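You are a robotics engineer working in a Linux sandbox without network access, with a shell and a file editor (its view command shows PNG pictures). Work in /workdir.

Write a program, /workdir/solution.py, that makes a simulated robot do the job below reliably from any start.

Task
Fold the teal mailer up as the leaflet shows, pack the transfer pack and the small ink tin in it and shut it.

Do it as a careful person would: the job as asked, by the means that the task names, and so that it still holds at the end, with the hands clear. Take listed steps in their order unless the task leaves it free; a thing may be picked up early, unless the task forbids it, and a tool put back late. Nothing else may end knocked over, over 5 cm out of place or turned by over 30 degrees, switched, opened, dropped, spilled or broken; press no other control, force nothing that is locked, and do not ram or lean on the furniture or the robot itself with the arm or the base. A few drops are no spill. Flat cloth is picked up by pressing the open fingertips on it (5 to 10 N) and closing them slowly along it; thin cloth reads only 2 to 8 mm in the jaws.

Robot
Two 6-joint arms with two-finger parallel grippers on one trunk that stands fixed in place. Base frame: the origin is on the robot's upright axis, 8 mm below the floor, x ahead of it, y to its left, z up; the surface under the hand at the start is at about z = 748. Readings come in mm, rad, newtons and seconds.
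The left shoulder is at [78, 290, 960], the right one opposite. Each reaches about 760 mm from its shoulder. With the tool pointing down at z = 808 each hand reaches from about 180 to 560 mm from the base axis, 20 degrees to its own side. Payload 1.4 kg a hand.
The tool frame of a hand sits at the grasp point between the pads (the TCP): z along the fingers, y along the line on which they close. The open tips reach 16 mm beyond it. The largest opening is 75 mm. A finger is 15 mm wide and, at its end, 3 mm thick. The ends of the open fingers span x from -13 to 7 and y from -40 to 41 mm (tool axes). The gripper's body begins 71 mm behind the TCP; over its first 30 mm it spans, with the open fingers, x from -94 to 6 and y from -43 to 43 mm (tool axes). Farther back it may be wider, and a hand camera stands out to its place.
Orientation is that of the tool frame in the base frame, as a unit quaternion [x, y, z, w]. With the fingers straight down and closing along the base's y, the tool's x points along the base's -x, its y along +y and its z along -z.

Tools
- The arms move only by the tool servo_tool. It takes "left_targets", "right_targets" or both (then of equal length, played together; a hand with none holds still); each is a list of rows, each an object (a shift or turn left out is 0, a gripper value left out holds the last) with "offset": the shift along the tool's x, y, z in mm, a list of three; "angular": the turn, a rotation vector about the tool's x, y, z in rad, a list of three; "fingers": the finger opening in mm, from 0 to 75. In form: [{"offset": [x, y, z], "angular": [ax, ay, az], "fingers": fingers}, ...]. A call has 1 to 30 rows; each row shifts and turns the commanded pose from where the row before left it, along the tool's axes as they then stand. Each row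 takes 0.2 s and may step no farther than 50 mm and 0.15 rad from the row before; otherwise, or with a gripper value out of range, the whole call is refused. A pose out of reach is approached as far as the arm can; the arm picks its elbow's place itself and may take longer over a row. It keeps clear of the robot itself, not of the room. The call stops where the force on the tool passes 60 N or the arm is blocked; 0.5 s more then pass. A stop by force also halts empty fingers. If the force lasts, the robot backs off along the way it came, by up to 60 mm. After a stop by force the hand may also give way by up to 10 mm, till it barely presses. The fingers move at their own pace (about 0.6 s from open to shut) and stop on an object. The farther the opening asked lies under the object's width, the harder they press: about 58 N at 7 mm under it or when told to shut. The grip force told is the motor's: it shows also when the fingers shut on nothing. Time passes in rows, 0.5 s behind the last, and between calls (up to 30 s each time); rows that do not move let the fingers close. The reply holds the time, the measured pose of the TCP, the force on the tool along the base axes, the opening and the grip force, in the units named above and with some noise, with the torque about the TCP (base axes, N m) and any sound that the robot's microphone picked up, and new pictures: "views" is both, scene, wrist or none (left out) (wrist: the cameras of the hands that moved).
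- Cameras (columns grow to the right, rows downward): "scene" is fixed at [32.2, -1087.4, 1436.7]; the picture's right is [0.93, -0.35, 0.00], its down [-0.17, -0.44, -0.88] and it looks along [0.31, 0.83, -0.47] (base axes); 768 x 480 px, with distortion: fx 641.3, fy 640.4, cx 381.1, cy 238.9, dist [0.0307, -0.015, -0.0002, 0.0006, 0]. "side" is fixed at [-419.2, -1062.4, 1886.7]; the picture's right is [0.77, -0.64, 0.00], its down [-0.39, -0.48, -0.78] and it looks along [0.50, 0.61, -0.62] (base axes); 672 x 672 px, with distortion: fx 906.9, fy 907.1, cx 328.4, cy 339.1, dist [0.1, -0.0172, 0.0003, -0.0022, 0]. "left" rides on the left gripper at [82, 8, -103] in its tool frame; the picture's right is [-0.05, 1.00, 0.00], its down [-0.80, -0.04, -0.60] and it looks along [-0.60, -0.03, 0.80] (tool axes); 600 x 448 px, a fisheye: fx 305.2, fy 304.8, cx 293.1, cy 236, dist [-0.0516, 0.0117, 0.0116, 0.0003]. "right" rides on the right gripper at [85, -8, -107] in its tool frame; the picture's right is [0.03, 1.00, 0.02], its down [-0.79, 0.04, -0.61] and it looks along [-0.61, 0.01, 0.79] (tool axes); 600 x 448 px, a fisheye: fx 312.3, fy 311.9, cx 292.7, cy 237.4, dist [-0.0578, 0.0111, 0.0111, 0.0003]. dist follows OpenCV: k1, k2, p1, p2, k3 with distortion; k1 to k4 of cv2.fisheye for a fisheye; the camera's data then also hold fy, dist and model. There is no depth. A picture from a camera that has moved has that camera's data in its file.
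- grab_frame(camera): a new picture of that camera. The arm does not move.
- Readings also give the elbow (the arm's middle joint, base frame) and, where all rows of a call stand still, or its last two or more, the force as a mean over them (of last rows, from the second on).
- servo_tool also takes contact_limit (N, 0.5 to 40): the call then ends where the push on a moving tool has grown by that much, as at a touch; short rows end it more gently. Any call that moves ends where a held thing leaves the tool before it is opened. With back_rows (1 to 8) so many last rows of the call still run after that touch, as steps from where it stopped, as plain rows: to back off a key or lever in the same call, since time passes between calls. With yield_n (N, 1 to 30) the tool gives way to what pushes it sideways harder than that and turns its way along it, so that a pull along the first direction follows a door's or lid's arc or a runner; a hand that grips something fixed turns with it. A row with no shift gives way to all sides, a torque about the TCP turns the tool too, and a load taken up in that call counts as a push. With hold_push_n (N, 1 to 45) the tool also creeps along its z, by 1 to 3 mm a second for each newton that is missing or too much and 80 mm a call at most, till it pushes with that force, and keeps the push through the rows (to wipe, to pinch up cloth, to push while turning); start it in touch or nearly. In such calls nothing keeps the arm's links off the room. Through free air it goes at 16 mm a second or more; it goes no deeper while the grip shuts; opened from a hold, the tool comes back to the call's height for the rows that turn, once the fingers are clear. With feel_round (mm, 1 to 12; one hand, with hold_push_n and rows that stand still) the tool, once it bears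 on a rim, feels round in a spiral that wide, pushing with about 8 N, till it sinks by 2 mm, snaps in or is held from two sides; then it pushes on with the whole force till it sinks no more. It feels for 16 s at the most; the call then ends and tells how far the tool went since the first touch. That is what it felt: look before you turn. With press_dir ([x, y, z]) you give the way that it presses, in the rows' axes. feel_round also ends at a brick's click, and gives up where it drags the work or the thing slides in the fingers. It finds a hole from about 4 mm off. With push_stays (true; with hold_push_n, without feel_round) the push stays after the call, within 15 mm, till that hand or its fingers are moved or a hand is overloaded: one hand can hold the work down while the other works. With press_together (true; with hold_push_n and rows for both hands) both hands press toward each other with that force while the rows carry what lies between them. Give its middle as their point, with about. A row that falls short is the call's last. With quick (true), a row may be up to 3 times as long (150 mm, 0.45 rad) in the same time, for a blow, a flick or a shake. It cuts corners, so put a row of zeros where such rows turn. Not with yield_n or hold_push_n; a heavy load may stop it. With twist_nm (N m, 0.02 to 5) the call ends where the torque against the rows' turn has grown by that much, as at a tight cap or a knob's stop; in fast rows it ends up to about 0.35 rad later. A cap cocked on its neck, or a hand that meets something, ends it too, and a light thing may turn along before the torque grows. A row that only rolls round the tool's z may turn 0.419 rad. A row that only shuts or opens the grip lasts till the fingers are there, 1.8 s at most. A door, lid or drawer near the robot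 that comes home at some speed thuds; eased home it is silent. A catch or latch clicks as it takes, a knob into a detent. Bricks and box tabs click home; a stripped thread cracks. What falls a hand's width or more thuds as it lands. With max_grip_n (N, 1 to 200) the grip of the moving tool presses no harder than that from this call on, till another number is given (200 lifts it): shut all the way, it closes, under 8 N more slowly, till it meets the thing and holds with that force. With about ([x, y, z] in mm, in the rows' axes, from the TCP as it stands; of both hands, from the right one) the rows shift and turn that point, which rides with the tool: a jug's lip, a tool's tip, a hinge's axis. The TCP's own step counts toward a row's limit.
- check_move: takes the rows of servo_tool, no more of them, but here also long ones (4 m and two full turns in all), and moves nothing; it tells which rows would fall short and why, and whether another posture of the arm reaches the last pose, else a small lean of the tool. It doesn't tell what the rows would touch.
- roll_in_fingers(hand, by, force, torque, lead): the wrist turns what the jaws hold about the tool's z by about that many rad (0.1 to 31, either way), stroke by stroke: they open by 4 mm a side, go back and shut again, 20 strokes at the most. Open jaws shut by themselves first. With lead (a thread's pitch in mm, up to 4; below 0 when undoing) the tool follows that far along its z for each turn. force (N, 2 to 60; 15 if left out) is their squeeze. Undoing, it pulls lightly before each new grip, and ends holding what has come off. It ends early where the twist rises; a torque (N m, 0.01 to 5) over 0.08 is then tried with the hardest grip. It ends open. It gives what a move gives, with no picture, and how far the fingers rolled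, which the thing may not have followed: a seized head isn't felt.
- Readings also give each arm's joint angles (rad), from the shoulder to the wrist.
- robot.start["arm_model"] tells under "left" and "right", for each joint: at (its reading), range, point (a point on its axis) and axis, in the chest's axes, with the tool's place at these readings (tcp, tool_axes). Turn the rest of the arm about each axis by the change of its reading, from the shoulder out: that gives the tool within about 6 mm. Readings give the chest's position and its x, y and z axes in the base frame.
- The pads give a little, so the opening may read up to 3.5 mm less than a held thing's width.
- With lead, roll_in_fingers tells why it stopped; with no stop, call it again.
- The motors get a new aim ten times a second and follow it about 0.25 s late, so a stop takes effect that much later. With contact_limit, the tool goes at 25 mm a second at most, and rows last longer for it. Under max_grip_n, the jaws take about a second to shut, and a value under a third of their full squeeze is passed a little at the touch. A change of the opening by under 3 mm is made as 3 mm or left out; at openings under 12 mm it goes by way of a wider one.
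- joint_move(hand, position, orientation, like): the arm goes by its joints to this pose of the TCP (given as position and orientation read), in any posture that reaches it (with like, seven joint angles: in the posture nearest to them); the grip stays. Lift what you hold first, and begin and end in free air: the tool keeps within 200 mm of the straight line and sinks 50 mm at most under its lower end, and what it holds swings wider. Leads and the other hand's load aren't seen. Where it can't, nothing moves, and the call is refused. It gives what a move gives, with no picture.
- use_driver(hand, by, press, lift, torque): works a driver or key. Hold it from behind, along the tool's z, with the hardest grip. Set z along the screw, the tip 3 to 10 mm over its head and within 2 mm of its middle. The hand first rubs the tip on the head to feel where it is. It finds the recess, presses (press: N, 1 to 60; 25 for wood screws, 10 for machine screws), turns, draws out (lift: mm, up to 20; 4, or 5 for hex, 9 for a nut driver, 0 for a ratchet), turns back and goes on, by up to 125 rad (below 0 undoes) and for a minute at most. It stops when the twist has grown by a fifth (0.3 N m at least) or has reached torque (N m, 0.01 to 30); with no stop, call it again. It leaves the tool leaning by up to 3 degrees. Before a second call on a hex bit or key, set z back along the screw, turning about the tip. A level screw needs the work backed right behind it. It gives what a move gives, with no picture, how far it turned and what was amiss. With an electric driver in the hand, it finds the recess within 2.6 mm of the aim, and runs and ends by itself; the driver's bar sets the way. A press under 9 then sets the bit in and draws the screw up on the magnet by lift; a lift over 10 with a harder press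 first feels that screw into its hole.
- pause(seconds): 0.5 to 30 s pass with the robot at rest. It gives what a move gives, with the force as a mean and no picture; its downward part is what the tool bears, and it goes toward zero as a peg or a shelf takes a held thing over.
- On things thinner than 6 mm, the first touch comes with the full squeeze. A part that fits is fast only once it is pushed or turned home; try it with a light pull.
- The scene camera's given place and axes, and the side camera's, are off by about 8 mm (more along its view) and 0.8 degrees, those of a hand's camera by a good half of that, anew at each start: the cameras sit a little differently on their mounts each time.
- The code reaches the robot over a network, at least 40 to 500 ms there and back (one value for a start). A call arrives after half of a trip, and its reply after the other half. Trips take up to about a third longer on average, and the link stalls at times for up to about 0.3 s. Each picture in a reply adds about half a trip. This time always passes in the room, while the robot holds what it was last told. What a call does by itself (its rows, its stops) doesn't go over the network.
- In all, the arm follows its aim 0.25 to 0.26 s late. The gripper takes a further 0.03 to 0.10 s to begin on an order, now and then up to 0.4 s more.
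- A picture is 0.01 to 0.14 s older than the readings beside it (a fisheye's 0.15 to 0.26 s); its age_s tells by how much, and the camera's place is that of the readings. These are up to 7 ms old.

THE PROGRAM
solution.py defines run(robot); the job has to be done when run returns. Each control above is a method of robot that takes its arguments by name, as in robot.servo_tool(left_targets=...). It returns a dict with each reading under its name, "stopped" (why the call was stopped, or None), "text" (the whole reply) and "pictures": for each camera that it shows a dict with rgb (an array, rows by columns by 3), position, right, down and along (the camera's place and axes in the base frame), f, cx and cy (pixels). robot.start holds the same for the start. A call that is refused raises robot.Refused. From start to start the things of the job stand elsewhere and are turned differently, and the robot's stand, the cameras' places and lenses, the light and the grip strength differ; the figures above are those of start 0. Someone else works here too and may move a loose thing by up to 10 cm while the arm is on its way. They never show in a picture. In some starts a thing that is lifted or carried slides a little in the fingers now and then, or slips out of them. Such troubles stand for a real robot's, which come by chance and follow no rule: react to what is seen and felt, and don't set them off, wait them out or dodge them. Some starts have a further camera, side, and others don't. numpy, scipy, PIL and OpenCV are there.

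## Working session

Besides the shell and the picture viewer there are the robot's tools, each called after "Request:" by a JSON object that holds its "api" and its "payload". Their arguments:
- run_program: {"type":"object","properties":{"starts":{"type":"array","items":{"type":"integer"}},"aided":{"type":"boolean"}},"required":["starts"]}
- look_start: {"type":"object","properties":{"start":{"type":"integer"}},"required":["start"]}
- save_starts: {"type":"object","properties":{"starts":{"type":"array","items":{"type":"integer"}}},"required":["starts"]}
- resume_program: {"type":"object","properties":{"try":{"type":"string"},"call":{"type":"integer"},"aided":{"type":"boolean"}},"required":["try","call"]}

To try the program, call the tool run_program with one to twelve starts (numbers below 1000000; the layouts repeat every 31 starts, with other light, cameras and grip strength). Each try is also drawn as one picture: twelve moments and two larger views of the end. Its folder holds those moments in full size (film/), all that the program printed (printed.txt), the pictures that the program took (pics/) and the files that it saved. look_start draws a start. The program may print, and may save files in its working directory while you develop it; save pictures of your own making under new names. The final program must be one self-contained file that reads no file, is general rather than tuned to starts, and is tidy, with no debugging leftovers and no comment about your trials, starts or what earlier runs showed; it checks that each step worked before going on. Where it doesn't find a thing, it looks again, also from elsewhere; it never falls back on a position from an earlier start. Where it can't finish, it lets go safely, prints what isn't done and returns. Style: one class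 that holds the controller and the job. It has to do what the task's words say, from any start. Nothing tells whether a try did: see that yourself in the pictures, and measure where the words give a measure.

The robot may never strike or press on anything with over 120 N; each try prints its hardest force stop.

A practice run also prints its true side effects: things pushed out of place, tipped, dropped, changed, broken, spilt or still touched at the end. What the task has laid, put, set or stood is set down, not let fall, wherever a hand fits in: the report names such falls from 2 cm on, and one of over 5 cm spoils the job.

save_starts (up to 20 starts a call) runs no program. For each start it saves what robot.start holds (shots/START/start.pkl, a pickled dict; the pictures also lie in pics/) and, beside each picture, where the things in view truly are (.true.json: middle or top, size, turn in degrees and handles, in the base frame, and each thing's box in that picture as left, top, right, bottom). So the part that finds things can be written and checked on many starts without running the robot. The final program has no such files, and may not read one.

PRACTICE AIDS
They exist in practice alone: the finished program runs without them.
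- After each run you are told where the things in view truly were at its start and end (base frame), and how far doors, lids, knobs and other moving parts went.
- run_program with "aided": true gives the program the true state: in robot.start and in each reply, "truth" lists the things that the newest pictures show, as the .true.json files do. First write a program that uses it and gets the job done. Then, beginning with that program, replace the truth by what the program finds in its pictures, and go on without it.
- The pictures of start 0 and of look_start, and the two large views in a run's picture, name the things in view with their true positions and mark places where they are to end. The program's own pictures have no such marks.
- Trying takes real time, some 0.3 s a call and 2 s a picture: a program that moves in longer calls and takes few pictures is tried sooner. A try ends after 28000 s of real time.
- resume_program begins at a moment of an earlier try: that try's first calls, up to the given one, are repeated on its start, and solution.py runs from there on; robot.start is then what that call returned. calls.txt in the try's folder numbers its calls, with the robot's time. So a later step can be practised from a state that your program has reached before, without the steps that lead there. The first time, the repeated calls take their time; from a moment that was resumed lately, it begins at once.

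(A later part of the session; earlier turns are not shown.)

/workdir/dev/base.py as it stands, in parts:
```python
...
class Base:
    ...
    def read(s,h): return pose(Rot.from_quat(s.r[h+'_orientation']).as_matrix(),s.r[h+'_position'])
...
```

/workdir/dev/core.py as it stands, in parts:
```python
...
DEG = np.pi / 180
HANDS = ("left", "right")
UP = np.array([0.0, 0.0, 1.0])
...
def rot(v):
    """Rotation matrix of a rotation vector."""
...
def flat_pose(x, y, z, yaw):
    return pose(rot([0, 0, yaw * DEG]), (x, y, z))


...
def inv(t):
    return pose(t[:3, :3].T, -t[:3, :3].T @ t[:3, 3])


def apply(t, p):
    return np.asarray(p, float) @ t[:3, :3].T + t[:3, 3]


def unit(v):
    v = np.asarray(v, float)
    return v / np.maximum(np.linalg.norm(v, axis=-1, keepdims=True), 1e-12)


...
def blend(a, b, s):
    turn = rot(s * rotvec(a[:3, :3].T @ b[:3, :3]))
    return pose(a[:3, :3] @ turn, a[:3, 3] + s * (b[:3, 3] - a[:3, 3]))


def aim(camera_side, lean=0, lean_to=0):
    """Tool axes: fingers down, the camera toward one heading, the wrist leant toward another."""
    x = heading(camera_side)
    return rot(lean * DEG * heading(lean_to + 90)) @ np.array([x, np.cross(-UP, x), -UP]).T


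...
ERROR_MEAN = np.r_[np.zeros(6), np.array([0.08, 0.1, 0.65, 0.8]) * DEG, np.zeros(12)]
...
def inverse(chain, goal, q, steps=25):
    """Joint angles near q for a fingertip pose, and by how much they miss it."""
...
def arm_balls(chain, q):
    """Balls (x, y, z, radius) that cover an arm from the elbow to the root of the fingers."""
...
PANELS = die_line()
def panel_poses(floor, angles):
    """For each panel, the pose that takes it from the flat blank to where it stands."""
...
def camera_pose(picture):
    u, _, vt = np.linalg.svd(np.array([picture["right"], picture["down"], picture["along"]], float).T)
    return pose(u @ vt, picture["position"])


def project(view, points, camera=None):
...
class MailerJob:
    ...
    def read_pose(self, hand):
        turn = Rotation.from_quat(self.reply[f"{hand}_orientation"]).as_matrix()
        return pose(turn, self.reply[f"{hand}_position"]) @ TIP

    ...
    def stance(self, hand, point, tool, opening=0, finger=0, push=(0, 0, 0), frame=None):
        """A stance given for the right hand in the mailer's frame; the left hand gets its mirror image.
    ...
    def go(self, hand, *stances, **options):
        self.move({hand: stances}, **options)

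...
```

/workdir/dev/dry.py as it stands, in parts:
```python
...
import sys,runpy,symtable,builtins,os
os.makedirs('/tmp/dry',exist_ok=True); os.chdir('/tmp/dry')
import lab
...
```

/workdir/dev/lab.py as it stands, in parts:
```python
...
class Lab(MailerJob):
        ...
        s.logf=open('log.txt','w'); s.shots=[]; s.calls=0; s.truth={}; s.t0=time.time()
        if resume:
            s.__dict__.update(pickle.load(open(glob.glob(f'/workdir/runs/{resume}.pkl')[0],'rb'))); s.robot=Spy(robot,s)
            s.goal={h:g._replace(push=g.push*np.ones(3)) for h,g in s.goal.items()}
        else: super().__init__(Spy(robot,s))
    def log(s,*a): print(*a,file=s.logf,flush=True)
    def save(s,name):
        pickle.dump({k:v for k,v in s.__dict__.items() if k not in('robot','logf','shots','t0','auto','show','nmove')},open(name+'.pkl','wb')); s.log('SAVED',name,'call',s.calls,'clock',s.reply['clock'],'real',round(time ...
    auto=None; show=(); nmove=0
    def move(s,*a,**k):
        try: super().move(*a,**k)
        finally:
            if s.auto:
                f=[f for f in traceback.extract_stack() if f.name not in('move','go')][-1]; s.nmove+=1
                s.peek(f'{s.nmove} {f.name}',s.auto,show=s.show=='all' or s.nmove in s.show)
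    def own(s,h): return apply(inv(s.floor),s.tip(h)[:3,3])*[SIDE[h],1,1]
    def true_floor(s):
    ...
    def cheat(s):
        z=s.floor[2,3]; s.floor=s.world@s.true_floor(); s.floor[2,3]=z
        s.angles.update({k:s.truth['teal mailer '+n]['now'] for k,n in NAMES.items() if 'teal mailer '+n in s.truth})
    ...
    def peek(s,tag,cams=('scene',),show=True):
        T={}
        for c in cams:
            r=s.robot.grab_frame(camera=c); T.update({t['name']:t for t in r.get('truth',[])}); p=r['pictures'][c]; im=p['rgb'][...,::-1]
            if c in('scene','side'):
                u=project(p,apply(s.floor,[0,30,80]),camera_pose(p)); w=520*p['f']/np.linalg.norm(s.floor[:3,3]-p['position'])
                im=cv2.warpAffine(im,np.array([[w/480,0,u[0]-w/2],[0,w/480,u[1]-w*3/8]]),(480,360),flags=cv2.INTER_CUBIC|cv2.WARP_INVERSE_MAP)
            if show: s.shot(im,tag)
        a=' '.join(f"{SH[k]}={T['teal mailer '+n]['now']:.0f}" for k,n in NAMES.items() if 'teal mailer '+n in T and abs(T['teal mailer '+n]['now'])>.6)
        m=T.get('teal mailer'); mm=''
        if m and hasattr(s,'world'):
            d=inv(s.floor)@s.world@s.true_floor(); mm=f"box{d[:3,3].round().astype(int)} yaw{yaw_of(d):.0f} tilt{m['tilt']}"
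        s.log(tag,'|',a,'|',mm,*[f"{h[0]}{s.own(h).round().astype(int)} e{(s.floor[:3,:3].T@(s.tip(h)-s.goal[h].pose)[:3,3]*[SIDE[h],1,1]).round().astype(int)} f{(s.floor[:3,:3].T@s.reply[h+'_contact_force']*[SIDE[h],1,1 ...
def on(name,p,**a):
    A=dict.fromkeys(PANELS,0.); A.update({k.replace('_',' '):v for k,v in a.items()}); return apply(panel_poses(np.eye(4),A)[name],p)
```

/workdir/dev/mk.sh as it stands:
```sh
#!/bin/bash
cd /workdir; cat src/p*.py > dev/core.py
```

```bash
cd /workdir && cp solution.py dev/x_front.py && python3 - <<'E'
s=open('dev/lab.py').read()
s=s.replace("            if show: s.shot","""            elif s.zoom:
                u=project(p,apply(s.read_pose(c),[0,0,0]),camera_pose(p)); w=s.zoom
                im=cv2.warpAffine(im,np.array([[w/480,0,u[0]-w/2],[0,w/480,u[1]-w*3/8]]),(480,360),flags=cv2.INTER_CUBIC|cv2.WARP_INVERSE_MAP)
            if show: s.shot""").replace("auto=None;","auto=None; zoom=0;").replace("'nmove')","'nmove','zoom')")
open('dev/lab.py','w').write(s)
E
cat > solution.py <<'E'
import sys; sys.path.insert(0,'/workdir/dev')
from lab import *
def run(robot):
    s=Lab(robot,'023*/flat'); s.show='all'; s.zoom=240; S=s.stance; W,Hd='right','left'
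    hold=lambda z,pr=0:S(Hd,(65,20,z),aim(0,45,0),push=(0,0,-pr))
    t=rot([6*DEG,0,0])@aim(0,24,0); dz=1.2
    def F(d,z,a=0,f=0,fv=0,op=60): return S(W,on('front',(28,-124.4-d,0),front=a)+(z+dz)*UP,t,op,1,(0,f,-fv))
    s.move({Hd:[hold(40)],W:[F(4,30)]}); s.go(Hd,hold(6),hold(6,16),step=10)
    s.auto=(W,)
    s.go(W,F(3,20),F(3,3),F(3,0,0,0,2),step=10)
    s.go(W,F(0,0,0,2,2)); s.go(W,F(0,0,0,4,2)); s.go(W,F(0,0,0,6,2.5)); s.go(W,F(0,0,0,8,3)); s.go(W,F(0,0,0,8,1)); s.go(W,F(0,0,0,8,0)); s.go(W,F(0,0,5,8,0))
E
python3 dev/dry.py
```

```text
dry ok
```

Request:
{"api": "resume_program", "payload": {"try": "023_start8", "call": 82, "aided": true}}

```text
start 8: the program ran to its end; ended at 120 s after 18 calls; force stops 0; side effects: order box is still touched; order box front is still touched; picture: runs/026_start8/film.png
truly, at the start (base frame, mm): teal mailer middle [378.0, -43.0, 740.0], turned -82.0 degrees; transfer pack middle [332.0, 269.0, 748.0], turned -17.0 degrees; teal mailer inside top [382.0, -43.0, 742.0], turned -82.0 degrees; small ink tin middle [333.0, -390.0, 749.0], turned 147.0 degrees; teal mailer left wall top middle [356.0, 125.0, 740.0], turned to 0.0 degrees (shut 90.0, open 0.0); teal mailer left outer wall middle [361.0, 90.0, 740.0], turned to 0.0 degrees (shut 90.0, open 0.0); teal mailer left inner wall middle [352.0, 159.0, 740.0], turned to 0.0 degrees (shut 90.0, open 0.0); teal mailer left front ear middle [271.0, 71.0, 740.0], turned to -0.0 degrees (shut 90.0, open 0.0); teal mailer right front ear middle [304.0, -182.0, 740.0], turned to -0.0 degrees (shut 90.0, open 0.0); teal mailer left back ear middle [453.0, 95.0, 740.0], turned to 0.0 degrees (shut 90.0, open 0.0); teal mailer front wall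 middle [286.0, -56.0, 740.0], turned to 0.0 degrees (shut 90.0, open 0.0); teal mailer right outer wall middle [396.0, -177.0, 740.0], turned to 0.0 degrees (shut 90.0, open 0.0); teal mailer right wall top middle [401.0, -212.0, 740.0], turned to 0.0 degrees (shut 90.0, open 0.0); teal mailer right inner wall middle [405.0, -246.0, 740.0], turned to 0.0 degrees (shut 90.0, open 0.0); teal mailer back wall middle [471.0, -31.0, 740.0], turned to -0.0 degrees (shut 90.0, open 0.0); teal mailer right back ear middle [486.0, -158.0, 740.0], turned to 0.0 degrees (shut 90.0, open 0.0)
truly, at the end (base frame, mm): teal mailer middle [412.0, -8.0, 740.0], turned -92.0 degrees; transfer pack middle [332.0, 270.0, 748.0], turned -17.0 degrees; teal mailer inside top [416.0, -8.0, 742.0], turned -92.0 degrees; small ink tin middle [333.0, -390.0, 749.0], turned 147.0 degrees; teal mailer front wall middle [319.0, -5.0, 743.0], turned to 4.6 degrees (shut 90.0, open 0.0); teal mailer left outer wall middle [416.0, 127.0, 741.0], turned to 0.0 degrees (shut 90.0, open 0.0); teal mailer right front ear middle [316.0, -132.0, 743.0], turned to 0.0 degrees (shut 90.0, open 0.0); teal mailer left back ear middle [507.0, 117.0, 741.0], turned to 0.0 degrees (shut 90.0, open 0.0); teal mailer left wall top middle [417.0, 162.0, 741.0], turned to 0.1 degrees (shut 90.0, open 0.0); teal mailer back wall middle [505.0, -11.0, 740.0], turned to 0.0 degrees (shut 90.0, open 0.0); teal mailer left front ear middle [324.0, 122.0, 743.0], turned to 0.0 degrees (shut 90.0, open 0.0); teal mailer left inner wall middle [418.0, 196.0, 741.0], turned to 0.0 degrees (shut 90.0, open 0.0); teal mailer right outer wall middle [408.0, -143.0, 741.0], turned to 0.0 degrees (shut 90.0, open 0.0);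 teal mailer right wall top middle [407.0, -178.0, 741.0], turned to 0.1 degrees (shut 90.0, open 0.0); teal mailer left lid wing middle [601.0, 102.0, 741.0], turned to 0.0 degrees (shut 90.0, open 0.0); teal mailer lid middle [596.0, -13.0, 740.0], turned to 0.0 degrees (shut 90.0, open 0.0)
truly, parts that move: teal mailer left wall top turns from 90 (shut) to 0 (open) degrees: 0 at the start, 0 to 0.1 on the way, 0.1 at the end; teal mailer left outer wall turns from 90 (shut) to 0 (open) degrees: 0 at the start, 0 to 0 on the way, 0 at the end; teal mailer left inner wall turns from 90 (shut) to 0 (open) degrees: 0 at the start, 0 to 0 on the way, 0 at the end; teal mailer left front ear turns from 90 (shut) to 0 (open) degrees: -0 at the start, -0 to -0 on the way, 0 at the end; teal mailer right front ear turns from 90 (shut) to 0 (open) degrees: -0 at the start, -0 to -0 on the way, 0 at the end; teal mailer left back ear turns from 90 (shut) to 0 (open) degrees: 0 at the start, 0 to 0 on the way, 0 at the end; teal mailer front wall turns from 90 (shut) to 0 (open) degrees: 0 at the start, 0 to 4.6 on the way, 4.6 at the end; teal mailer right outer wall turns from 90 (shut) to 0 (open) degrees: 0 at the start, 0 to 0 on the way, 0 at the end
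```

```bash
cd /workdir && ./L
```

```text
/workdir/runs/026_start8
1 run | | box[0 -1 0] l[63 13 2] e[-2 -7 -4] f[0 0 14] r[29 -100 4] e[1 -2 -1] f[0 1 6] w60
2 run | | box[0 0 0] l[63 13 2] e[-2 -7 -4] f[1 -1 15] r[30 -93 4] e[2 1 -1] f[3 -3 4] w60
3 run | | box[0 0 0] l[63 13 2] e[-2 -7 -4] f[1 1 14] r[30 -92 4] e[2 2 -1] f[1 -4 4] w61
4 run | | box[0 0 0] l[63 13 2] e[-2 -7 -4] f[1 -1 14] r[30 -91 4] e[2 3 -1] f[1 -7 4] w61
5 run | | box[0 0 0] l[63 13 2] e[-2 -7 -4] f[0 0 15] r[30 -91 4] e[2 4 -1] f[2 -7 2] w61
6 run | | box[0 1 0] yaw1 l[63 12 2] e[-2 -8 -4] f[1 -1 15] r[30 -90 4] e[2 5 0] f[2 -6 1] w61
7 run | | box[0 3 0] yaw1 l[63 12 2] e[-2 -8 -4] f[1 0 15] r[31 -87 5] e[3 7 0] f[2 -6 0] w61
8 run | F=5 | box[1 6 0] yaw2 l[62 12 2] e[-3 -8 -4] f[0 0 16] r[33 -85 10] e[5 10 0] f[0 -2 -4] w61
```

View /workdir/v/m.png

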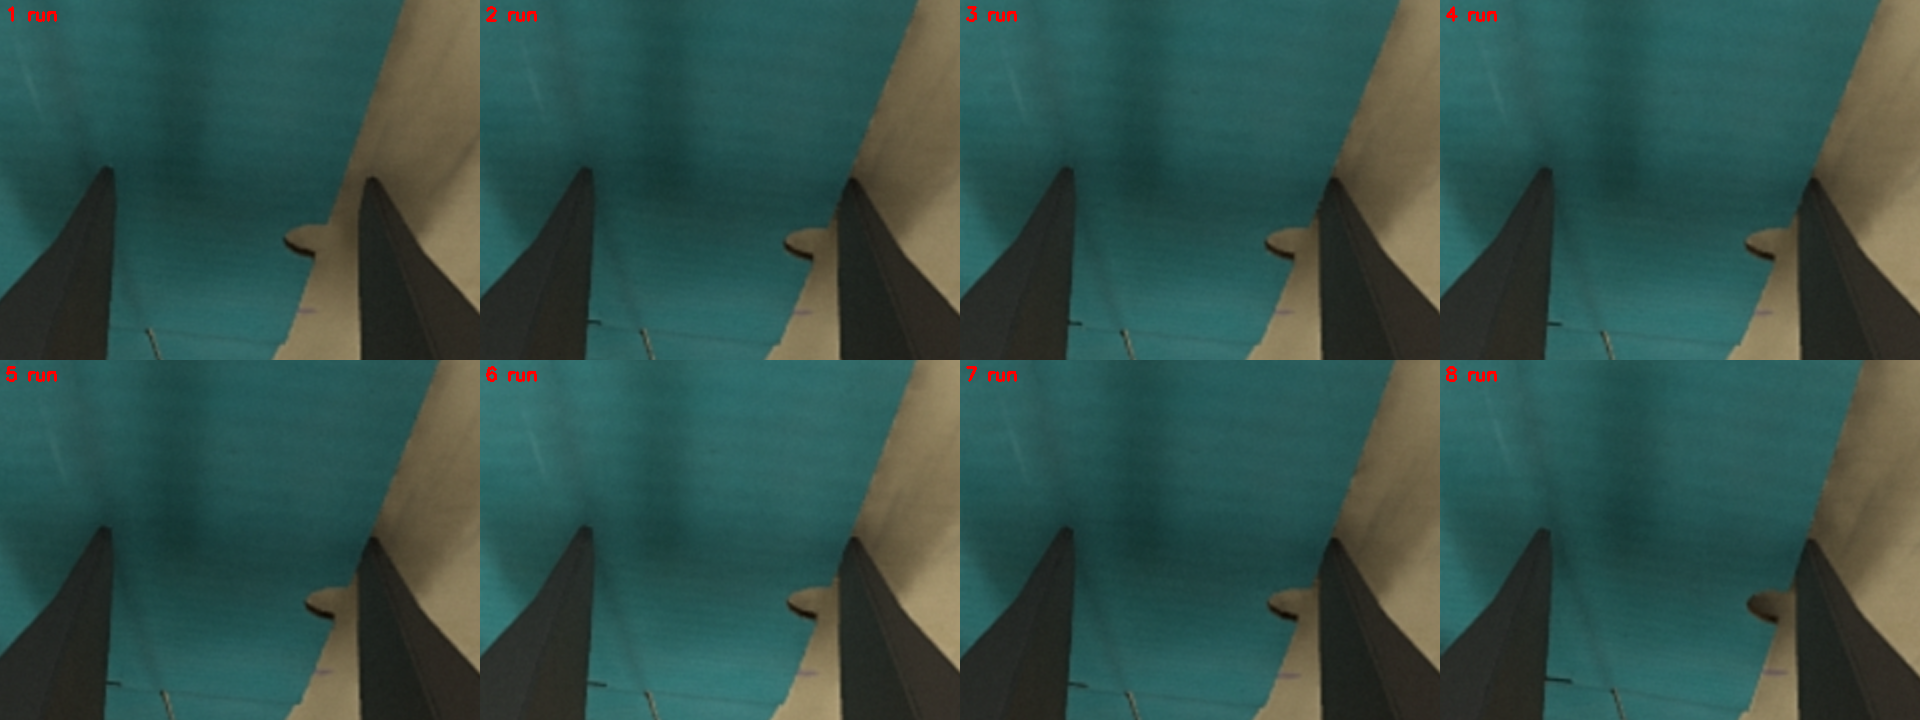

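```bash
cd /workdir && python3 - <<'E'
s=open('dev/x_front.py').read()
a=s.index("    for k in range(3)"); b=s.index("    if not hasattr")
s=s[:a]+"""    s.go(W,F(3,20),F(3,3),F(3,0,0,0,2),step=10)
    s.go(W,F(0,0,0,2,2),F(0,0,0,4,2),F(0,0,0,7,2.5),F(0,0,0,7,1))
    s.go(W,F(0,0,12,7,-2))
    s.go(W,F(0,0,25,7,-3))
    s.go(W,F(0,0,40,7,-3),F(0,0,60,7,-2))
    s.go(W,F(0,0,40),F(8,0,25)); s.cheat()
"""+s[b:]
s=s.replace("op=40","op=60").replace("hold(6,16)","hold(5,26)").replace("S(Hd,(65,20,z),aim(0,45,0)","S(Hd,(70,30,z),aim(0,38,0)").replace("s.show=(4,5,6,9)","s.show=(7,9,10,17)")
open('solution.py','w').write(s)
E
python3 dev/dry.py
```

```text
11 run arms 23
dry ok
```

Request:
{"api": "resume_program", "payload": {"try": "023_start8", "call": 82, "aided": true}}

```text
start 8: the program ran to its end; ended at 120 s after 16 calls; force stops 0; side effects: order box is still touched; picture: runs/027_start8/film.png
truly, at the start (base frame, mm): teal mailer middle [378.0, -43.0, 740.0], turned -82.0 degrees; transfer pack middle [332.0, 269.0, 748.0], turned -17.0 degrees; teal mailer inside top [382.0, -43.0, 742.0], turned -82.0 degrees; small ink tin middle [333.0, -390.0, 749.0], turned 147.0 degrees; teal mailer left wall top middle [356.0, 125.0, 740.0], turned to 0.0 degrees (shut 90.0, open 0.0); teal mailer left outer wall middle [361.0, 90.0, 740.0], turned to 0.0 degrees (shut 90.0, open 0.0); teal mailer left inner wall middle [352.0, 159.0, 740.0], turned to 0.0 degrees (shut 90.0, open 0.0); teal mailer left front ear middle [271.0, 71.0, 740.0], turned to -0.0 degrees (shut 90.0, open 0.0); teal mailer right front ear middle [304.0, -182.0, 740.0], turned to -0.0 degrees (shut 90.0, open 0.0); teal mailer left back ear middle [453.0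, 95.0, 740.0], turned to 0.0 degrees (shut 90.0, open 0.0); teal mailer front wall middle [286.0, -56.0, 740.0], turned to 0.0 degrees (shut 90.0, open 0.0); teal mailer right outer wall middle [396.0, -177.0, 740.0], turned to 0.0 degrees (shut 90.0, open 0.0); teal mailer right wall top middle [401.0, -212.0, 740.0], turned to 0.0 degrees (shut 90.0, open 0.0); teal mailer right inner wall middle [405.0, -246.0, 740.0], turned to 0.0 degrees (shut 90.0, open 0.0); teal mailer back wall middle [471.0, -31.0, 740.0], turned to -0.0 degrees (shut 90.0, open 0.0); teal mailer right back ear middle [486.0, -158.0, 740.0], turned to 0.0 degrees (shut 90.0, open 0.0)
truly, at the end (base frame, mm): teal mailer middle [408.0, -9.0, 740.0], turned -92.0 degrees; transfer pack middle [332.0, 270.0, 748.0], turned -17.0 degrees; teal mailer inside top [412.0, -9.0, 742.0], turned -92.0 degrees; small ink tin middle [333.0, -390.0, 749.0], turned 147.0 degrees; teal mailer front wall middle [316.0, -6.0, 741.0], turned to 0.1 degrees (shut 90.0, open 0.0); teal mailer left outer wall middle [413.0, 126.0, 741.0], turned to 0.0 degrees (shut 90.0, open 0.0); teal mailer left back ear middle [505.0, 115.0, 741.0], turned to 0.0 degrees (shut 90.0, open 0.0); teal mailer left wall top middle [415.0, 161.0, 741.0], turned to 0.1 degrees (shut 90.0, open 0.0); teal mailer back wall middle [502.0, -12.0, 740.0], turned to 0.0 degrees (shut 90.0, open 0.0); teal mailer right front ear middle [312.0, -133.0, 741.0], turned to 0.0 degrees (shut 90.0, open 0.0); teal mailer left inner wall middle [416.0, 195.0, 741.0], turned to 0.0 degrees (shut 90.0, open 0.0); teal mailer left front ear middle [321.0, 122.0, 741.0], turned to 0.0 degrees (shut 90.0, open 0.0); teal mailer right outer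 wall middle [404.0, -144.0, 741.0], turned to 0.0 degrees (shut 90.0, open 0.0); teal mailer left lid wing middle [598.0, 100.0, 741.0], turned to 0.0 degrees (shut 90.0, open 0.0); teal mailer lid middle [593.0, -16.0, 741.0], turned to -0.0 degrees (shut 90.0, open 0.0); teal mailer right wall top middle [402.0, -179.0, 741.0], turned to 0.1 degrees (shut 90.0, open 0.0)
truly, parts that move: teal mailer left wall top turns from 90 (shut) to 0 (open) degrees: 0 at the start, 0 to 0.1 on the way, 0.1 at the end; teal mailer left outer wall turns from 90 (shut) to 0 (open) degrees: 0 at the start, 0 to 0 on the way, 0 at the end; teal mailer left inner wall turns from 90 (shut) to 0 (open) degrees: 0 at the start, 0 to 0 on the way, 0 at the end; teal mailer left front ear turns from 90 (shut) to 0 (open) degrees: -0 at the start, -0 to -0 on the way, 0 at the end; teal mailer right front ear turns from 90 (shut) to 0 (open) degrees: -0 at the start, -0 to -0 on the way, 0 at the end; teal mailer left back ear turns from 90 (shut) to 0 (open) degrees: 0 at the start, 0 to 0 on the way, 0 at the end; teal mailer front wall turns from 90 (shut) to 0 (open) degrees: 0 at the start, 0 to 0.1 on the way, 0.1 at the end; teal mailer right outer wall turns from 90 (shut) to 0 (open) degrees: 0 at the start, 0 to 0 on the way, 0 at the end
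```

```bash
cd /workdir && ./L
```

```text
/workdir/runs/027_start8
1 run | | box[0 0 1] l[71 31 40] e[1 1 0] f[0 0 0] r[28 -101 34] e[0 -2 0] f[-1 1 0] w60
2 run | | box[0 -1 0] l[73 21 -3] e[3 -9 -8] f[3 0 28] r[28 -100 34] e[0 -2 0] f[1 -1 1] w60
3 run | | box[0 -1 0] l[73 21 -3] e[3 -9 -8] f[2 1 26] r[29 -101 3] e[1 -3 -1] f[1 0 8] w60
4 run | | box[1 0 0] yaw1 l[73 21 -3] e[3 -9 -8] f[2 -1 27] r[30 -90 5] e[2 4 1] f[1 -6 1] w61
5 run | | box[2 2 0] yaw2 l[73 22 -3] e[3 -8 -8] f[2 0 27] r[18 -60 36] e[-10 33 19] f[-1 0 -1] w60
6 run | | box[2 2 0] yaw2 l[73 22 -2] e[3 -8 -7] f[3 1 26] r[10 -48 55] e[-18 41 24] f[-3 1 -1] w60
7 run | | box[2 2 0] yaw2 l[73 22 -2] e[3 -8 -7] f[3 0 26] r[19 -25 79] e[-9 38 20] f[1 -3 -2] w60
8 run | | box[2 2 0] yaw2 l[73 22 -2] e[3 -8 -7] f[2 0 27] r[28 -95 38] e[0 1 3] f[-1 1 1] w60
```

```bash
cd /workdir
cat > solution.py <<'E'
import sys; sys.path.insert(0,'/workdir/dev')
from lab import *
def run(robot):
    s=Lab(robot,'023*/flat'); s.auto=('scene',); s.show=(7,9,12,13); S=s.stance; W,Hd='right','left'
    hold=lambda z,pr=0,f=(0,0):S(Hd,(20,-10,z),aim(-90,25,0),push=(*f,-pr))
    t=rot([0,6*DEG,0])@aim(-90); dz=-1.2; y=-97
    def F(d,z,a=0,f=0,fv=0,op=60): return S(W,on('right front ear',(157+d,y,0),right_front_ear=a)+(z+dz)*UP,t,op,-1,(-f,0,-fv))
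    s.move({Hd:[hold(40)],W:[F(4,30)]}); s.go(Hd,hold(3),hold(3,20),step=10)
    s.go(W,F(4,20),F(4,3),F(4,0,0,0,2),step=10)
    s.go(W,F(0,0,0,2,2),F(0,0,0,4,2),F(0,0,0,6,2),F(0,0,0,6,1),F(0,0,12,6),F(0,0,25,6,-1),F(0,0,45,5),F(0,0,70,4,2),step=14)
    s.go(W,F(0,0,45),F(8,0,35))
    if not hasattr(s,'dry') and s.truth['teal mailer right front ear']['now']<15: return
    s.go(W,F(8,-25,35),F(0,-22,40,2),F(0,-22,60,3),F(0,-22,84,3),step=14)
    t2=aim(-90)
    def P(a,op=0,f=0): 
        p=on('front',(99.8,y,35),front=a); return S(W,p,rot([-a*.2*DEG,0,0])@t2,op,0,f*unit(on('front',(99.8,y,35),front=a+1)-p))
    s.go(W,P(0,8),P(0),P(0),P(0),P(0),max_grip_n=14)
    for top in(45,88):
        A=np.linspace(top-35,top,3); st=[P(a,0,min(a/5,4+a/20)) for a in A]
        s.move({W:st,Hd:[hold(3,20,(0,-.6*(s.floor[:3,:3].T@x.push)[1])) for x in st]},step=14)
    s.move({W:[P(70,0,4),P(50),P(50,30),S(W,(100,-100,110),t2,30)],Hd:[hold(3,20)]},max_grip_n=200); s.cheat(); s.save('c')
    h2=lambda z,pr=0,f=(0,0):S(Hd,(60,35,z),aim(-60,35,20),push=(*f,-pr))
    t=rot([6*DEG,0,0])@aim(0,30,0)
    def N(a): return on('front',(0,0,1),front=a)-on('front',(0,0,0),front=a)
    def E(a,f=0,z=0): return S(W,on('front',(28,-124.4,-2),front=a)+(z-12)*UP,t,30,1,f*N(a))
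    def G(a,f): return S(W,on('front',(28,-112.4,-4),front=a),t,30,1,f*N(a))
    def both(st): s.move({W:st,Hd:[h2(3,20,(0,-.6*(s.floor[:3,:3].T@x.push)[1])) for x in st]},step=14)
    s.move({Hd:[hold(3),hold(30),h2(30),h2(3),h2(3,20)],W:[s.goal[W]]*3+[E(25,0,70),E(25,0,12)]})
    both([E(45,2),E(65,5),E(84,7),G(100,8),G(120,9)])
    both([G(100,4),E(84),E(50)])
    for top in(145,165,180):
        both([E(84,2)]+[G(a,a/12) for a in np.linspace(100,top,4)])
        both([G(a,0) for a in np.linspace(top,100,4)]+[E(84),E(60)])
    s.save('a')
E
python3 dev/dry.py
```

```text
dry ok
```

Request:
{"api": "resume_program", "payload": {"try": "023_start8", "call": 82, "aided": true}}

```text
start 8: the program ran to its end; ended at 163 s after 39 calls; force stops 0; side effects: order box is still touched; picture: runs/028_start8/film.png
truly, at the start (base frame, mm): teal mailer middle [378.0, -43.0, 740.0], turned -82.0 degrees; transfer pack middle [332.0, 269.0, 748.0], turned -17.0 degrees; teal mailer inside top [382.0, -43.0, 742.0], turned -82.0 degrees; small ink tin middle [333.0, -390.0, 749.0], turned 147.0 degrees; teal mailer left wall top middle [356.0, 125.0, 740.0], turned to 0.0 degrees (shut 90.0, open 0.0); teal mailer left outer wall middle [361.0, 90.0, 740.0], turned to 0.0 degrees (shut 90.0, open 0.0); teal mailer left inner wall middle [352.0, 159.0, 740.0], turned to 0.0 degrees (shut 90.0, open 0.0); teal mailer left front ear middle [271.0, 71.0, 740.0], turned to -0.0 degrees (shut 90.0, open 0.0); teal mailer right front ear middle [304.0, -182.0, 740.0], turned to -0.0 degrees (shut 90.0, open 0.0); teal mailer left back ear middle [453.0, 95.0, 740.0], turned to 0.0 degrees (shut 90.0, open 0.0); teal mailer front wall middle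 [286.0, -56.0, 740.0], turned to 0.0 degrees (shut 90.0, open 0.0); teal mailer right outer wall middle [396.0, -177.0, 740.0], turned to 0.0 degrees (shut 90.0, open 0.0); teal mailer right wall top middle [401.0, -212.0, 740.0], turned to 0.0 degrees (shut 90.0, open 0.0); teal mailer right inner wall middle [405.0, -246.0, 740.0], turned to 0.0 degrees (shut 90.0, open 0.0); teal mailer back wall middle [471.0, -31.0, 740.0], turned to -0.0 degrees (shut 90.0, open 0.0); teal mailer right back ear middle [486.0, -158.0, 740.0], turned to 0.0 degrees (shut 90.0, open 0.0)
truly, at the end (base frame, mm): teal mailer middle [413.0, -12.0, 740.0], turned -89.0 degrees; transfer pack middle [332.0, 270.0, 748.0], turned -17.0 degrees; teal mailer inside top [417.0, -12.0, 742.0], turned -89.0 degrees; small ink tin middle [333.0, -390.0, 749.0], turned 147.0 degrees; teal mailer front wall middle [320.0, -13.0, 746.0], turned to 9.3 degrees (shut 90.0, open 0.0); teal mailer left outer wall middle [411.0, 123.0, 741.0], turned to 0.0 degrees (shut 90.0, open 0.0); teal mailer left back ear middle [503.0, 117.0, 741.0], turned to 0.0 degrees (shut 90.0, open 0.0); teal mailer right front ear middle [326.0, -130.0, 766.0], turned to 50.2 degrees (shut 90.0, open 0.0); teal mailer back wall middle [506.0, -11.0, 740.0], turned to 0.0 degrees (shut 90.0, open 0.0); teal mailer left wall top middle [410.0, 158.0, 741.0], turned to 0.1 degrees (shut 90.0, open 0.0); teal mailer right outer wall middle [414.0, -147.0, 740.0], turned to -0.0 degrees (shut 90.0, open 0.0); teal mailer left inner wall middle [410.0, 192.0, 741.0], turned to 0.0 degrees (shut 90.0, open 0.0); teal mailer left front ear middle [320.0, 114.0, 745.0], turned to 0.0 degrees (shut 90.0, open 0.0); teal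 mailer left lid wing middle [596.0, 106.0, 741.0], turned to 0.0 degrees (shut 90.0, open 0.0); teal mailer lid middle [597.0, -9.0, 740.0], turned to -0.0 degrees (shut 90.0, open 0.0); teal mailer right wall top middle [415.0, -182.0, 741.0], turned to 0.1 degrees (shut 90.0, open 0.0)
truly, parts that move: teal mailer left wall top turns from 90 (shut) to 0 (open) degrees: 0 at the start, 0 to 0.1 on the way, 0.1 at the end; teal mailer left outer wall turns from 90 (shut) to 0 (open) degrees: 0 at the start, 0 to 0 on the way, 0 at the end; teal mailer left inner wall turns from 90 (shut) to 0 (open) degrees: 0 at the start, 0 to 0 on the way, 0 at the end; teal mailer left front ear turns from 90 (shut) to 0 (open) degrees: -0 at the start, -0 to -0 on the way, 0 at the end; teal mailer right front ear turns from 90 (shut) to 0 (open) degrees: -0 at the start, -0 to 91.1 on the way, 50.2 at the end; teal mailer left back ear turns from 90 (shut) to 0 (open) degrees: 0 at the start, 0 to 0 on the way, 0 at the end; teal mailer front wall turns from 90 (shut) to 0 (open) degrees: 0 at the start, 0 to 25.7 on the way, 9.3 at the end; teal mailer right outer wall turns from 90 (shut) to 0 (open) degrees: 0 at the start, 0 to 0 on the way, -0 at the end
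```

```bash
cd /workdir && ./L
```

```text
/workdir/runs/028_start8
1 run | | box[0 0 1] l[22 -9 39] e[2 1 -1] f[2 -4 1] r[130 -98 31] e[-1 -1 -1] f[0 -1 2] w60
2 run | | box[0 -1 0] l[22 -13 -2] e[2 -3 -5] f[1 2 20] r[130 -98 31] e[-1 -1 -1] f[1 -1 1] w60
3 run | | box[0 -1 0] l[22 -13 -2] e[2 -3 -5] f[2 1 20] r[131 -99 1] e[0 -2 -1] f[1 0 6] w60
4 run | Rfe=75 | box[0 -1 0] l[23 -13 -2] e[3 -3 -5] f[1 1 20] r[85 -100 58] e[-4 -3 2] f[3 -5 2] w60
5 run | Rfe=36 | box[0 -1 0] l[23 -13 -2] e[3 -3 -5] f[1 1 18] r[124 -97 42] e[1 0 2] f[-3 3 -1] w60
6 run | Rfe=91 | box[0 -1 0] l[22 -13 -2] e[2 -3 -5] f[2 1 19] r[70 -98 38] e[-5 -1 2] f[4 -4 0] w60
7 run | Rfe=90 | box[0 -1 0] l[22 -13 -2] e[2 -3 -5] f[1 1 20] r[101 -97 35] e[1 0 0] f[1 1 0] w3
8 run | F=12 Rfe=90 | box[4 6 1] yaw4 l[19 -12 -4] e[-1 -2 -7] f[1 4 18] r[109 -72 42] e[9 -11 -8] f[4 -9 -6] w3
9 run | F=26 Rfe=89 | box[4 7 0] yaw5 l[19 -11 -4] e[-1 -1 -7] f[1 5 18] r[110 -58 46] e[10 -31 9] f[3 -13 4] w3
10 run | F=9 Rfe=50 | box[4 7 0] yaw5 l[19 -8 -2] e[-1 2 -5] f[2 0 18] r[98 -98 111] e[-2 2 1] f[-2 2 0] w30
SAVED c call 102 clock 130.4 real 60
11 run | F=9 Rfe=50 | box[1 0 0] l[60 32 -3] e[0 -3 -6] f[0 2 18] r[27 -105 26] e[-1 -1 -1] f[1 -1 2] w30
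12 both | F=9 Rfe=50 | box[1 0 0] l[59 29 -2] e[-1 -6 -5] f[2 5 19] r[32 8 54] e[4 32 6] f[1 -3 0] w30
13 both | F=9 Rfe=50 | box[1 0 0] l[60 32 -3] e[0 -3 -6] f[0 2 17] r[26 -89 37] e[-2 0 0] f[-1 4 -2] w30
14 both | F=9 Rfe=50 | box[1 0 0] l[59 29 -3] e[-1 -6 -6] f[1 6 19] r[43 10 21] e[15 17 -13] f[0 -2 1] w30
15 both | F=9 Rfe=50 | box[1 0 0] l[60 32 -2] e[0 -3 -5] f[0 1 16] r[27 -81 43] e[-1 -2 0] f[-1 4 -2] w30
16 both | F=9 Rfe=50 | box[1 0 0] l[59 31 -3] e[-1 -4 -6] f[1 1 18] r[44 1 5] e[16 -1 -14] f[3 -2 9] w30
17 both | F=9 Rfe=50 | box[1 0 0] l[60 32 -3] e[0 -3 -6] f[2 1 17] r[28 -81 44] e[0 -1 0] f[-1 4 -1] w30
18 both | F=9 Rfe=50 | box[1 0 0] l[60 32 -3] e[0 -3 -6] f[1 1 18] r[45 1 3] e[17 -4 -2] f[6 -4 20] w30
19 both | F=9 Rfe=50 | box[1 0 0] l[60 32 -3] e[0 -3 -6] f[0 3 16] r[28 -80 44] e[0 0 1] f[-1 3 -2] w30
SAVED a call 121 clock 163.0 real 113
```

View /workdir/v/m.png

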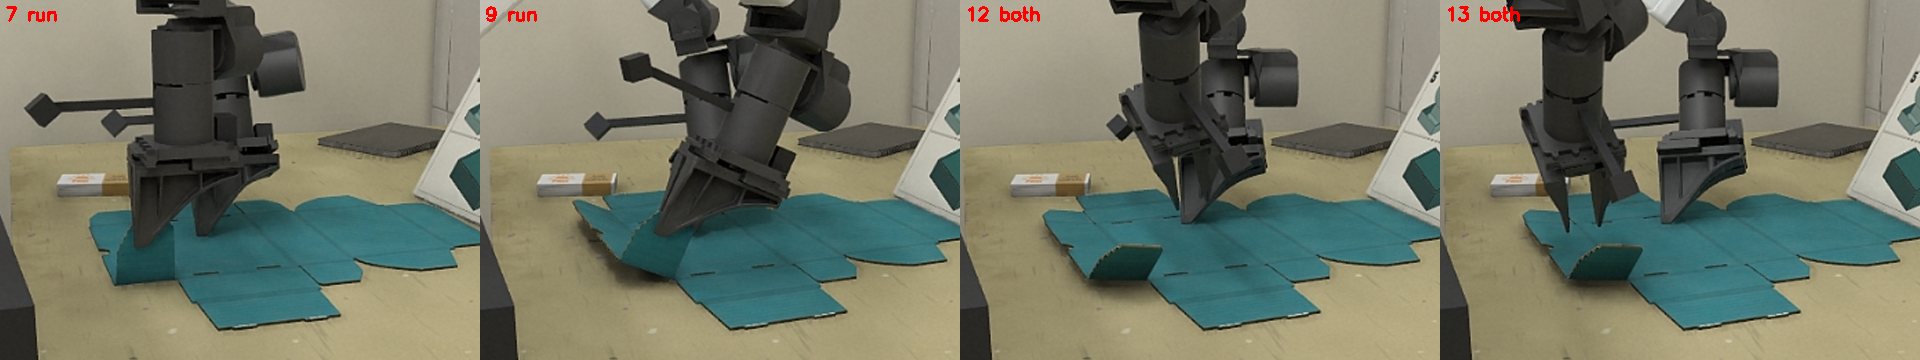

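```bash
cd /workdir && python3 - <<'E'
s=open('solution.py').read()
a=s.index("    t2=aim(-90)"); b=s.index("    h2=lambda")
s=s[:a]+"""    t2=aim(-90,10,-90); s.auto=('scene',)
    def P(a,op=0,up=0): return S(W,on('front',(99.8,y,35+up),front=a),rot([-a*DEG,0,0])@t2,op)
    s.go(W,P(0,8),P(0),P(0),P(0)); s.save('p')
    s.go(W,P(15),P(30),P(45),P(58))
    s.go(W,P(45),P(25),P(25,20),P(25,20,50),S(W,(100,-100,110),t2,30)); s.cheat(); s.save('c')
    if not hasattr(s,'dry') and s.angles['front']<17: return
"""+s[b:]
s=s.replace("s.auto=('scene',); s.show=(7,9,12,13)","s.show=(2,4,5,11)").replace("E(25,0,12)","E(20,0,8)").replace("E(45,2),E(65,5),E(84,7),G(100,8),G(120,9)","E(30,0),E(45,2),E(65,3),E(84,3),G(100,3),G(120,4)").replace("a/12","a/30")
s=s.replace("def E(a,f=0,z=0): return S(W,on('front',(28,-124.4,-2),front=a)+(z-12)*UP","def E(a,f=0,z=0): return S(W,on('front',(28,-124.4-8*(z>0),-2),front=a)+(z-12)*UP").replace("E(20,0,8)","E(18,0,1)")
open('solution.py','w').write(s)
E
python3 dev/dry.py
```

```text
UNREACH right [ 99.8 -61.8  49.9] [0.43, 1.1, 1.11, 1.48, 1.29, 0.42]
RuntimeError("the right hand can't reach [ 327. -102.  794.]") [('run', 17), ('go', 545), ('move', 32), ('move', 532), ('p2', 39), ('plan', 509)]
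```

```bash
cd /workdir && cat > dev/chk.py <<'E'
import sys,os; sys.path.insert(0,'/workdir/dev'); os.makedirs('/tmp/dry',exist_ok=True); os.chdir('/tmp/dry')
from lab import *
class R: Refused=ValueError; start=None
s=Lab(R,'023*/flat'); Z=s.floor[2,3]
for h in HANDS: s.errors[h]=ERROR_MEAN.copy()
def card_dist(poses,pts):
    out={}
    for n,t in poses.items():
        p=apply(inv(t),pts); o=PANELS[n][3].astype(np.float32)
        d=np.array([max(0,-cv2.pointPolygonTest(o,(float(a),float(b)),True)) for a,b in p[:,:2]]); out[n]=np.hypot(d,p[:,2])-1.5
    return out
def ang(**a):
    A=dict.fromkeys(PANELS,0.)
    for k,v in a.items():
        for n in PANELS:
            if n==k.replace('_',' ') or n.split(' ',1)[-1]==k.replace('_',' '): A[n]=v
    return A
def ok(point,tool,A=None,op=0,finger=0,cxs=(360,420),hand='right'):
    """'.' fine; J joint, R reach, S shelf, T table, C card"""
    res=''
    for cx in cxs:
        s.floor=flat_pose(cx,0,Z,-90); st=s.stance(hand,point,tool,op,finger); ch=s.chain[hand]
        a=s.stance(hand,(100,0,100),aim(-70)).pose; q=inverse(ch,a,s.aimed[hand],60)[0]
        for u in(.25,.5,.75,1): q,miss=inverse(ch,blend(a,st.pose,u),q,60)
        m=np.minimum(q-ch['range'][:,0],ch['range'][:,1]-q); B=arm_balls(ch,q); r=''
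        if miss>1 or q[2]>2.75: r+='R'
        elif m.min()<.1: r+=f'J{m.argmin()+1}'
        else:
            if ((B[:,0]-B[:,3]<155)&(B[:,2]-B[:,3]<842)).any(): r+='S'
            if (B[:,2]-B[:,3]<Z+2).any(): r+='T'
            if A:
                D={n:(d-B[:,3]).min() for n,d in card_dist(panel_poses(s.floor,A),B[:,:3]).items()}; n=min(D,key=D.get)
                if D[n]<4: r+=f'C({SH.get(n,n)}{D[n]:.0f})'
        res+=r or '.'
    return res
E
cat > /tmp/t.py <<'E'
import sys; sys.path.insert(0,'/workdir/dev')
from chk import *
print(s.chain['right']['range'].round(2).tolist())
for name,sg in(('front',-1),('back',1)):
  for e in(45,60,90):
    for lc in(-15,0,20):
        t=rot([0,(90-e)*DEG,0])@aim(-90,lc,-90)
        print(name,e,lc,[ok(on(f'right {name} ear',(135,sg*97,0),**{name:a,f'right {name} ear':e}),rot([sg*a*DEG,0,0])@t) for a in(0,20,40,60,75,90)])
E
python3 /tmp/t.py
```

```text
[[-2.58, 3.02], [-1.54, 2.06], [0.03, 3.05], [-1.54, 1.54], [0.03, 3.11], [-2.06, 2.06]]
front 45 -15 ['..', '..', 'J4J4', 'J4R', 'J4R', 'RR']
front 45 0 ['S.', '..', '..', 'J4J4', 'J4R', 'J4R']
front 45 20 ['R.', '..', '..', '..', 'TJ4', 'J4R']
front 60 -15 ['..', '..', 'J4J4', 'J4R', 'RR', 'RR']
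front 60 0 ['..', '..', '..', 'J4R', 'J4R', 'RR']
front 60 20 ['R.', '..', '..', '..', 'J4R', 'J4R']
front 90 -15 ['..', '.J4', 'J4R', 'RR', 'RR', 'RR']
front 90 0 ['..', '..', 'J4R', 'RR', 'RR', 'RR']
front 90 20 ['..', '..', '..', 'J4R', 'RR', 'RR']
back 45 -15 ['.R', '..', '..', '..', 'TT', 'RJ4']
back 45 0 ['..', '..', '..', 'TT', 'J4J4', 'J4J4']
back 45 20 ['..', '..', 'J4T', 'J4J4', 'J4J4', 'J4J4']
back 60 -15 ['.R', '..', '..', '..', 'TT', 'RJ4']
back 60 0 ['..', '..', '..', 'TT', 'RJ4', 'J4J4']
back 60 20 ['..', '..', 'TT', 'J4J4', 'J4J4', 'J4J4']
back 90 -15 ['RR', '..', '..', '..', '..', 'J4T']
back 90 0 ['.R', '..', '..', '..', 'TT', 'J4J4']
back 90 20 ['..', '..', '..', 'J4J4', 'J4J4', 'J4J4']
```

```bash
cd /workdir && python3 - <<'E'
s=open('solution.py').read()
a=s.index("    s.go(W,F(8,-25,35)"); b=s.index("    if not hasattr(s,'dry') and s.angles")
s=s[:a]+"""    t2=rot([0,42*DEG,0])@aim(-90,12,-90); s.auto=('scene',)
    def P(a,op=0,up=0,e=48): return S(W,on('right front ear',(135+up,y,0),front=a,right_front_ear=e),rot([-a*DEG,0,0])@t2,op)
    s.go(W,F(20,10,40),P(0,40,35,40),P(0,40,0,40),P(0,8),P(0),P(0),P(0)); s.save('p')
    s.go(W,P(15),P(30),P(45),P(55))
    s.go(W,P(45),P(25),P(25,20),P(25,20,50),S(W,(140,-100,110),t2,30)); s.cheat(); s.save('c')
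"""+s[b:]
open('solution.py','w').write(s)
E
python3 dev/dry.py
```

```text
dry ok
```

Request:
{"api": "resume_program", "payload": {"try": "023_start8", "call": 82, "aided": true}}

```text
start 8: the program ran to its end; ended at 116 s after 5 calls; force stops 0; side effects: order box is still touched; picture: runs/029_start8/film.png
truly, at the start (base frame, mm): teal mailer middle [378.0, -43.0, 740.0], turned -82.0 degrees; transfer pack middle [332.0, 269.0, 748.0], turned -17.0 degrees; teal mailer inside top [382.0, -43.0, 742.0], turned -82.0 degrees; small ink tin middle [333.0, -390.0, 749.0], turned 147.0 degrees; teal mailer left wall top middle [356.0, 125.0, 740.0], turned to 0.0 degrees (shut 90.0, open 0.0); teal mailer left outer wall middle [361.0, 90.0, 740.0], turned to 0.0 degrees (shut 90.0, open 0.0); teal mailer left inner wall middle [352.0, 159.0, 740.0], turned to 0.0 degrees (shut 90.0, open 0.0); teal mailer left front ear middle [271.0, 71.0, 740.0], turned to -0.0 degrees (shut 90.0, open 0.0); teal mailer right front ear middle [304.0, -182.0, 740.0], turned to -0.0 degrees (shut 90.0, open 0.0); teal mailer left back ear middle [453.0, 95.0, 740.0], turned to 0.0 degrees (shut 90.0, open 0.0); teal mailer front wall middle [286.0, -56.0, 740.0], turned to 0.0 degrees (shut 90.0, open 0.0); teal mailer right outer wall middle [396.0, -177.0, 740.0], turned to 0.0 degrees (shut 90.0, open 0.0); teal mailer right wall top middle [401.0, -212.0, 740.0], turned to 0.0 degrees (shut 90.0, open 0.0); teal mailer right inner wall middle [405.0, -246.0, 740.0], turned to 0.0 degrees (shut 90.0, open 0.0); teal mailer back wall middle [471.0, -31.0, 740.0], turned to -0.0 degrees (shut 90.0, open 0.0); teal mailer right back ear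 middle [486.0, -158.0, 740.0], turned to 0.0 degrees (shut 90.0, open 0.0)
truly, at the end (base frame, mm): teal mailer middle [405.0, -7.0, 740.0], turned -94.0 degrees; transfer pack middle [332.0, 270.0, 748.0], turned -17.0 degrees; teal mailer inside top [409.0, -8.0, 742.0], turned -94.0 degrees; small ink tin middle [333.0, -390.0, 749.0], turned 147.0 degrees; teal mailer right front ear middle [306.0, -125.0, 754.0], turned to 29.5 degrees (shut 90.0, open 0.0); teal mailer front wall middle [313.0, -1.0, 741.0], turned to 0.0 degrees (shut 90.0, open 0.0); teal mailer back wall middle [498.0, -13.0, 740.0], turned to -0.0 degrees (shut 90.0, open 0.0); teal mailer left outer wall middle [414.0, 127.0, 741.0], turned to 0.0 degrees (shut 90.0, open 0.0); teal mailer right outer wall middle [397.0, -142.0, 740.0], turned to -0.0 degrees (shut 90.0, open 0.0); teal mailer right wall top middle [394.0, -177.0, 741.0], turned to 0.1 degrees (shut 90.0, open 0.0); teal mailer left front ear middle [322.0, 126.0, 741.0], turned to 0.0 degrees (shut 90.0, open 0.0); teal mailer right inner wall middle [392.0, -211.0, 741.0], turned to -0.0 degrees (shut 90.0, open 0.0); teal mailer left back ear middle [505.0, 114.0, 741.0], turned to 0.0 degrees (shut 90.0, open 0.0); teal mailer left wall top middle [417.0, 162.0, 741.0], turned to 0.1 degrees (shut 90.0, open 0.0); teal mailer left inner wall middle [419.0, 196.0, 741.0], turned to 0.0 degrees (shut 90.0, open 0.0); teal mailer right back ear middle [489.0, -140.0, 741.0], turned to 0.0 degrees (shut 90.0, open 0.0)
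truly, parts that move: teal mailer left wall top turns from 90 (shut) to 0 (open) degrees: 0 at the start, 0 to 0.1 on the way, 0.1 at the end; teal mailer left outer wall turns from 90 (shut) to 0 (open) degrees: 0 at the start, 0 to 0 on the way, 0 at the end; teal mailer left inner wall turns from 90 (shut) to 0 (open) degrees: 0 at the start, 0 to 0 on the way, 0 at the end; teal mailer left front ear turns from 90 (shut) to 0 (open) degrees: -0 at the start, -0 to -0 on the way, 0 at the end; teal mailer right front ear turns from 90 (shut) to 0 (open) degrees: -0 at the start, -0 to 29.5 on the way, 29.5 at the end; teal mailer left back ear turns from 90 (shut) to 0 (open) degrees: 0 at the start, 0 to 0 on the way, 0 at the end; teal mailer front wall turns from 90 (shut) to 0 (open) degrees: 0 at the start, 0 to 0 on the way, 0 at the end; teal mailer right outer wall turns from 90 (shut) to 0 (open) degrees: 0 at the start, 0 to 0 on the way, -0 at the end
```

```bash
cd /workdir && ./L
```

```text
/workdir/runs/029_start8
```

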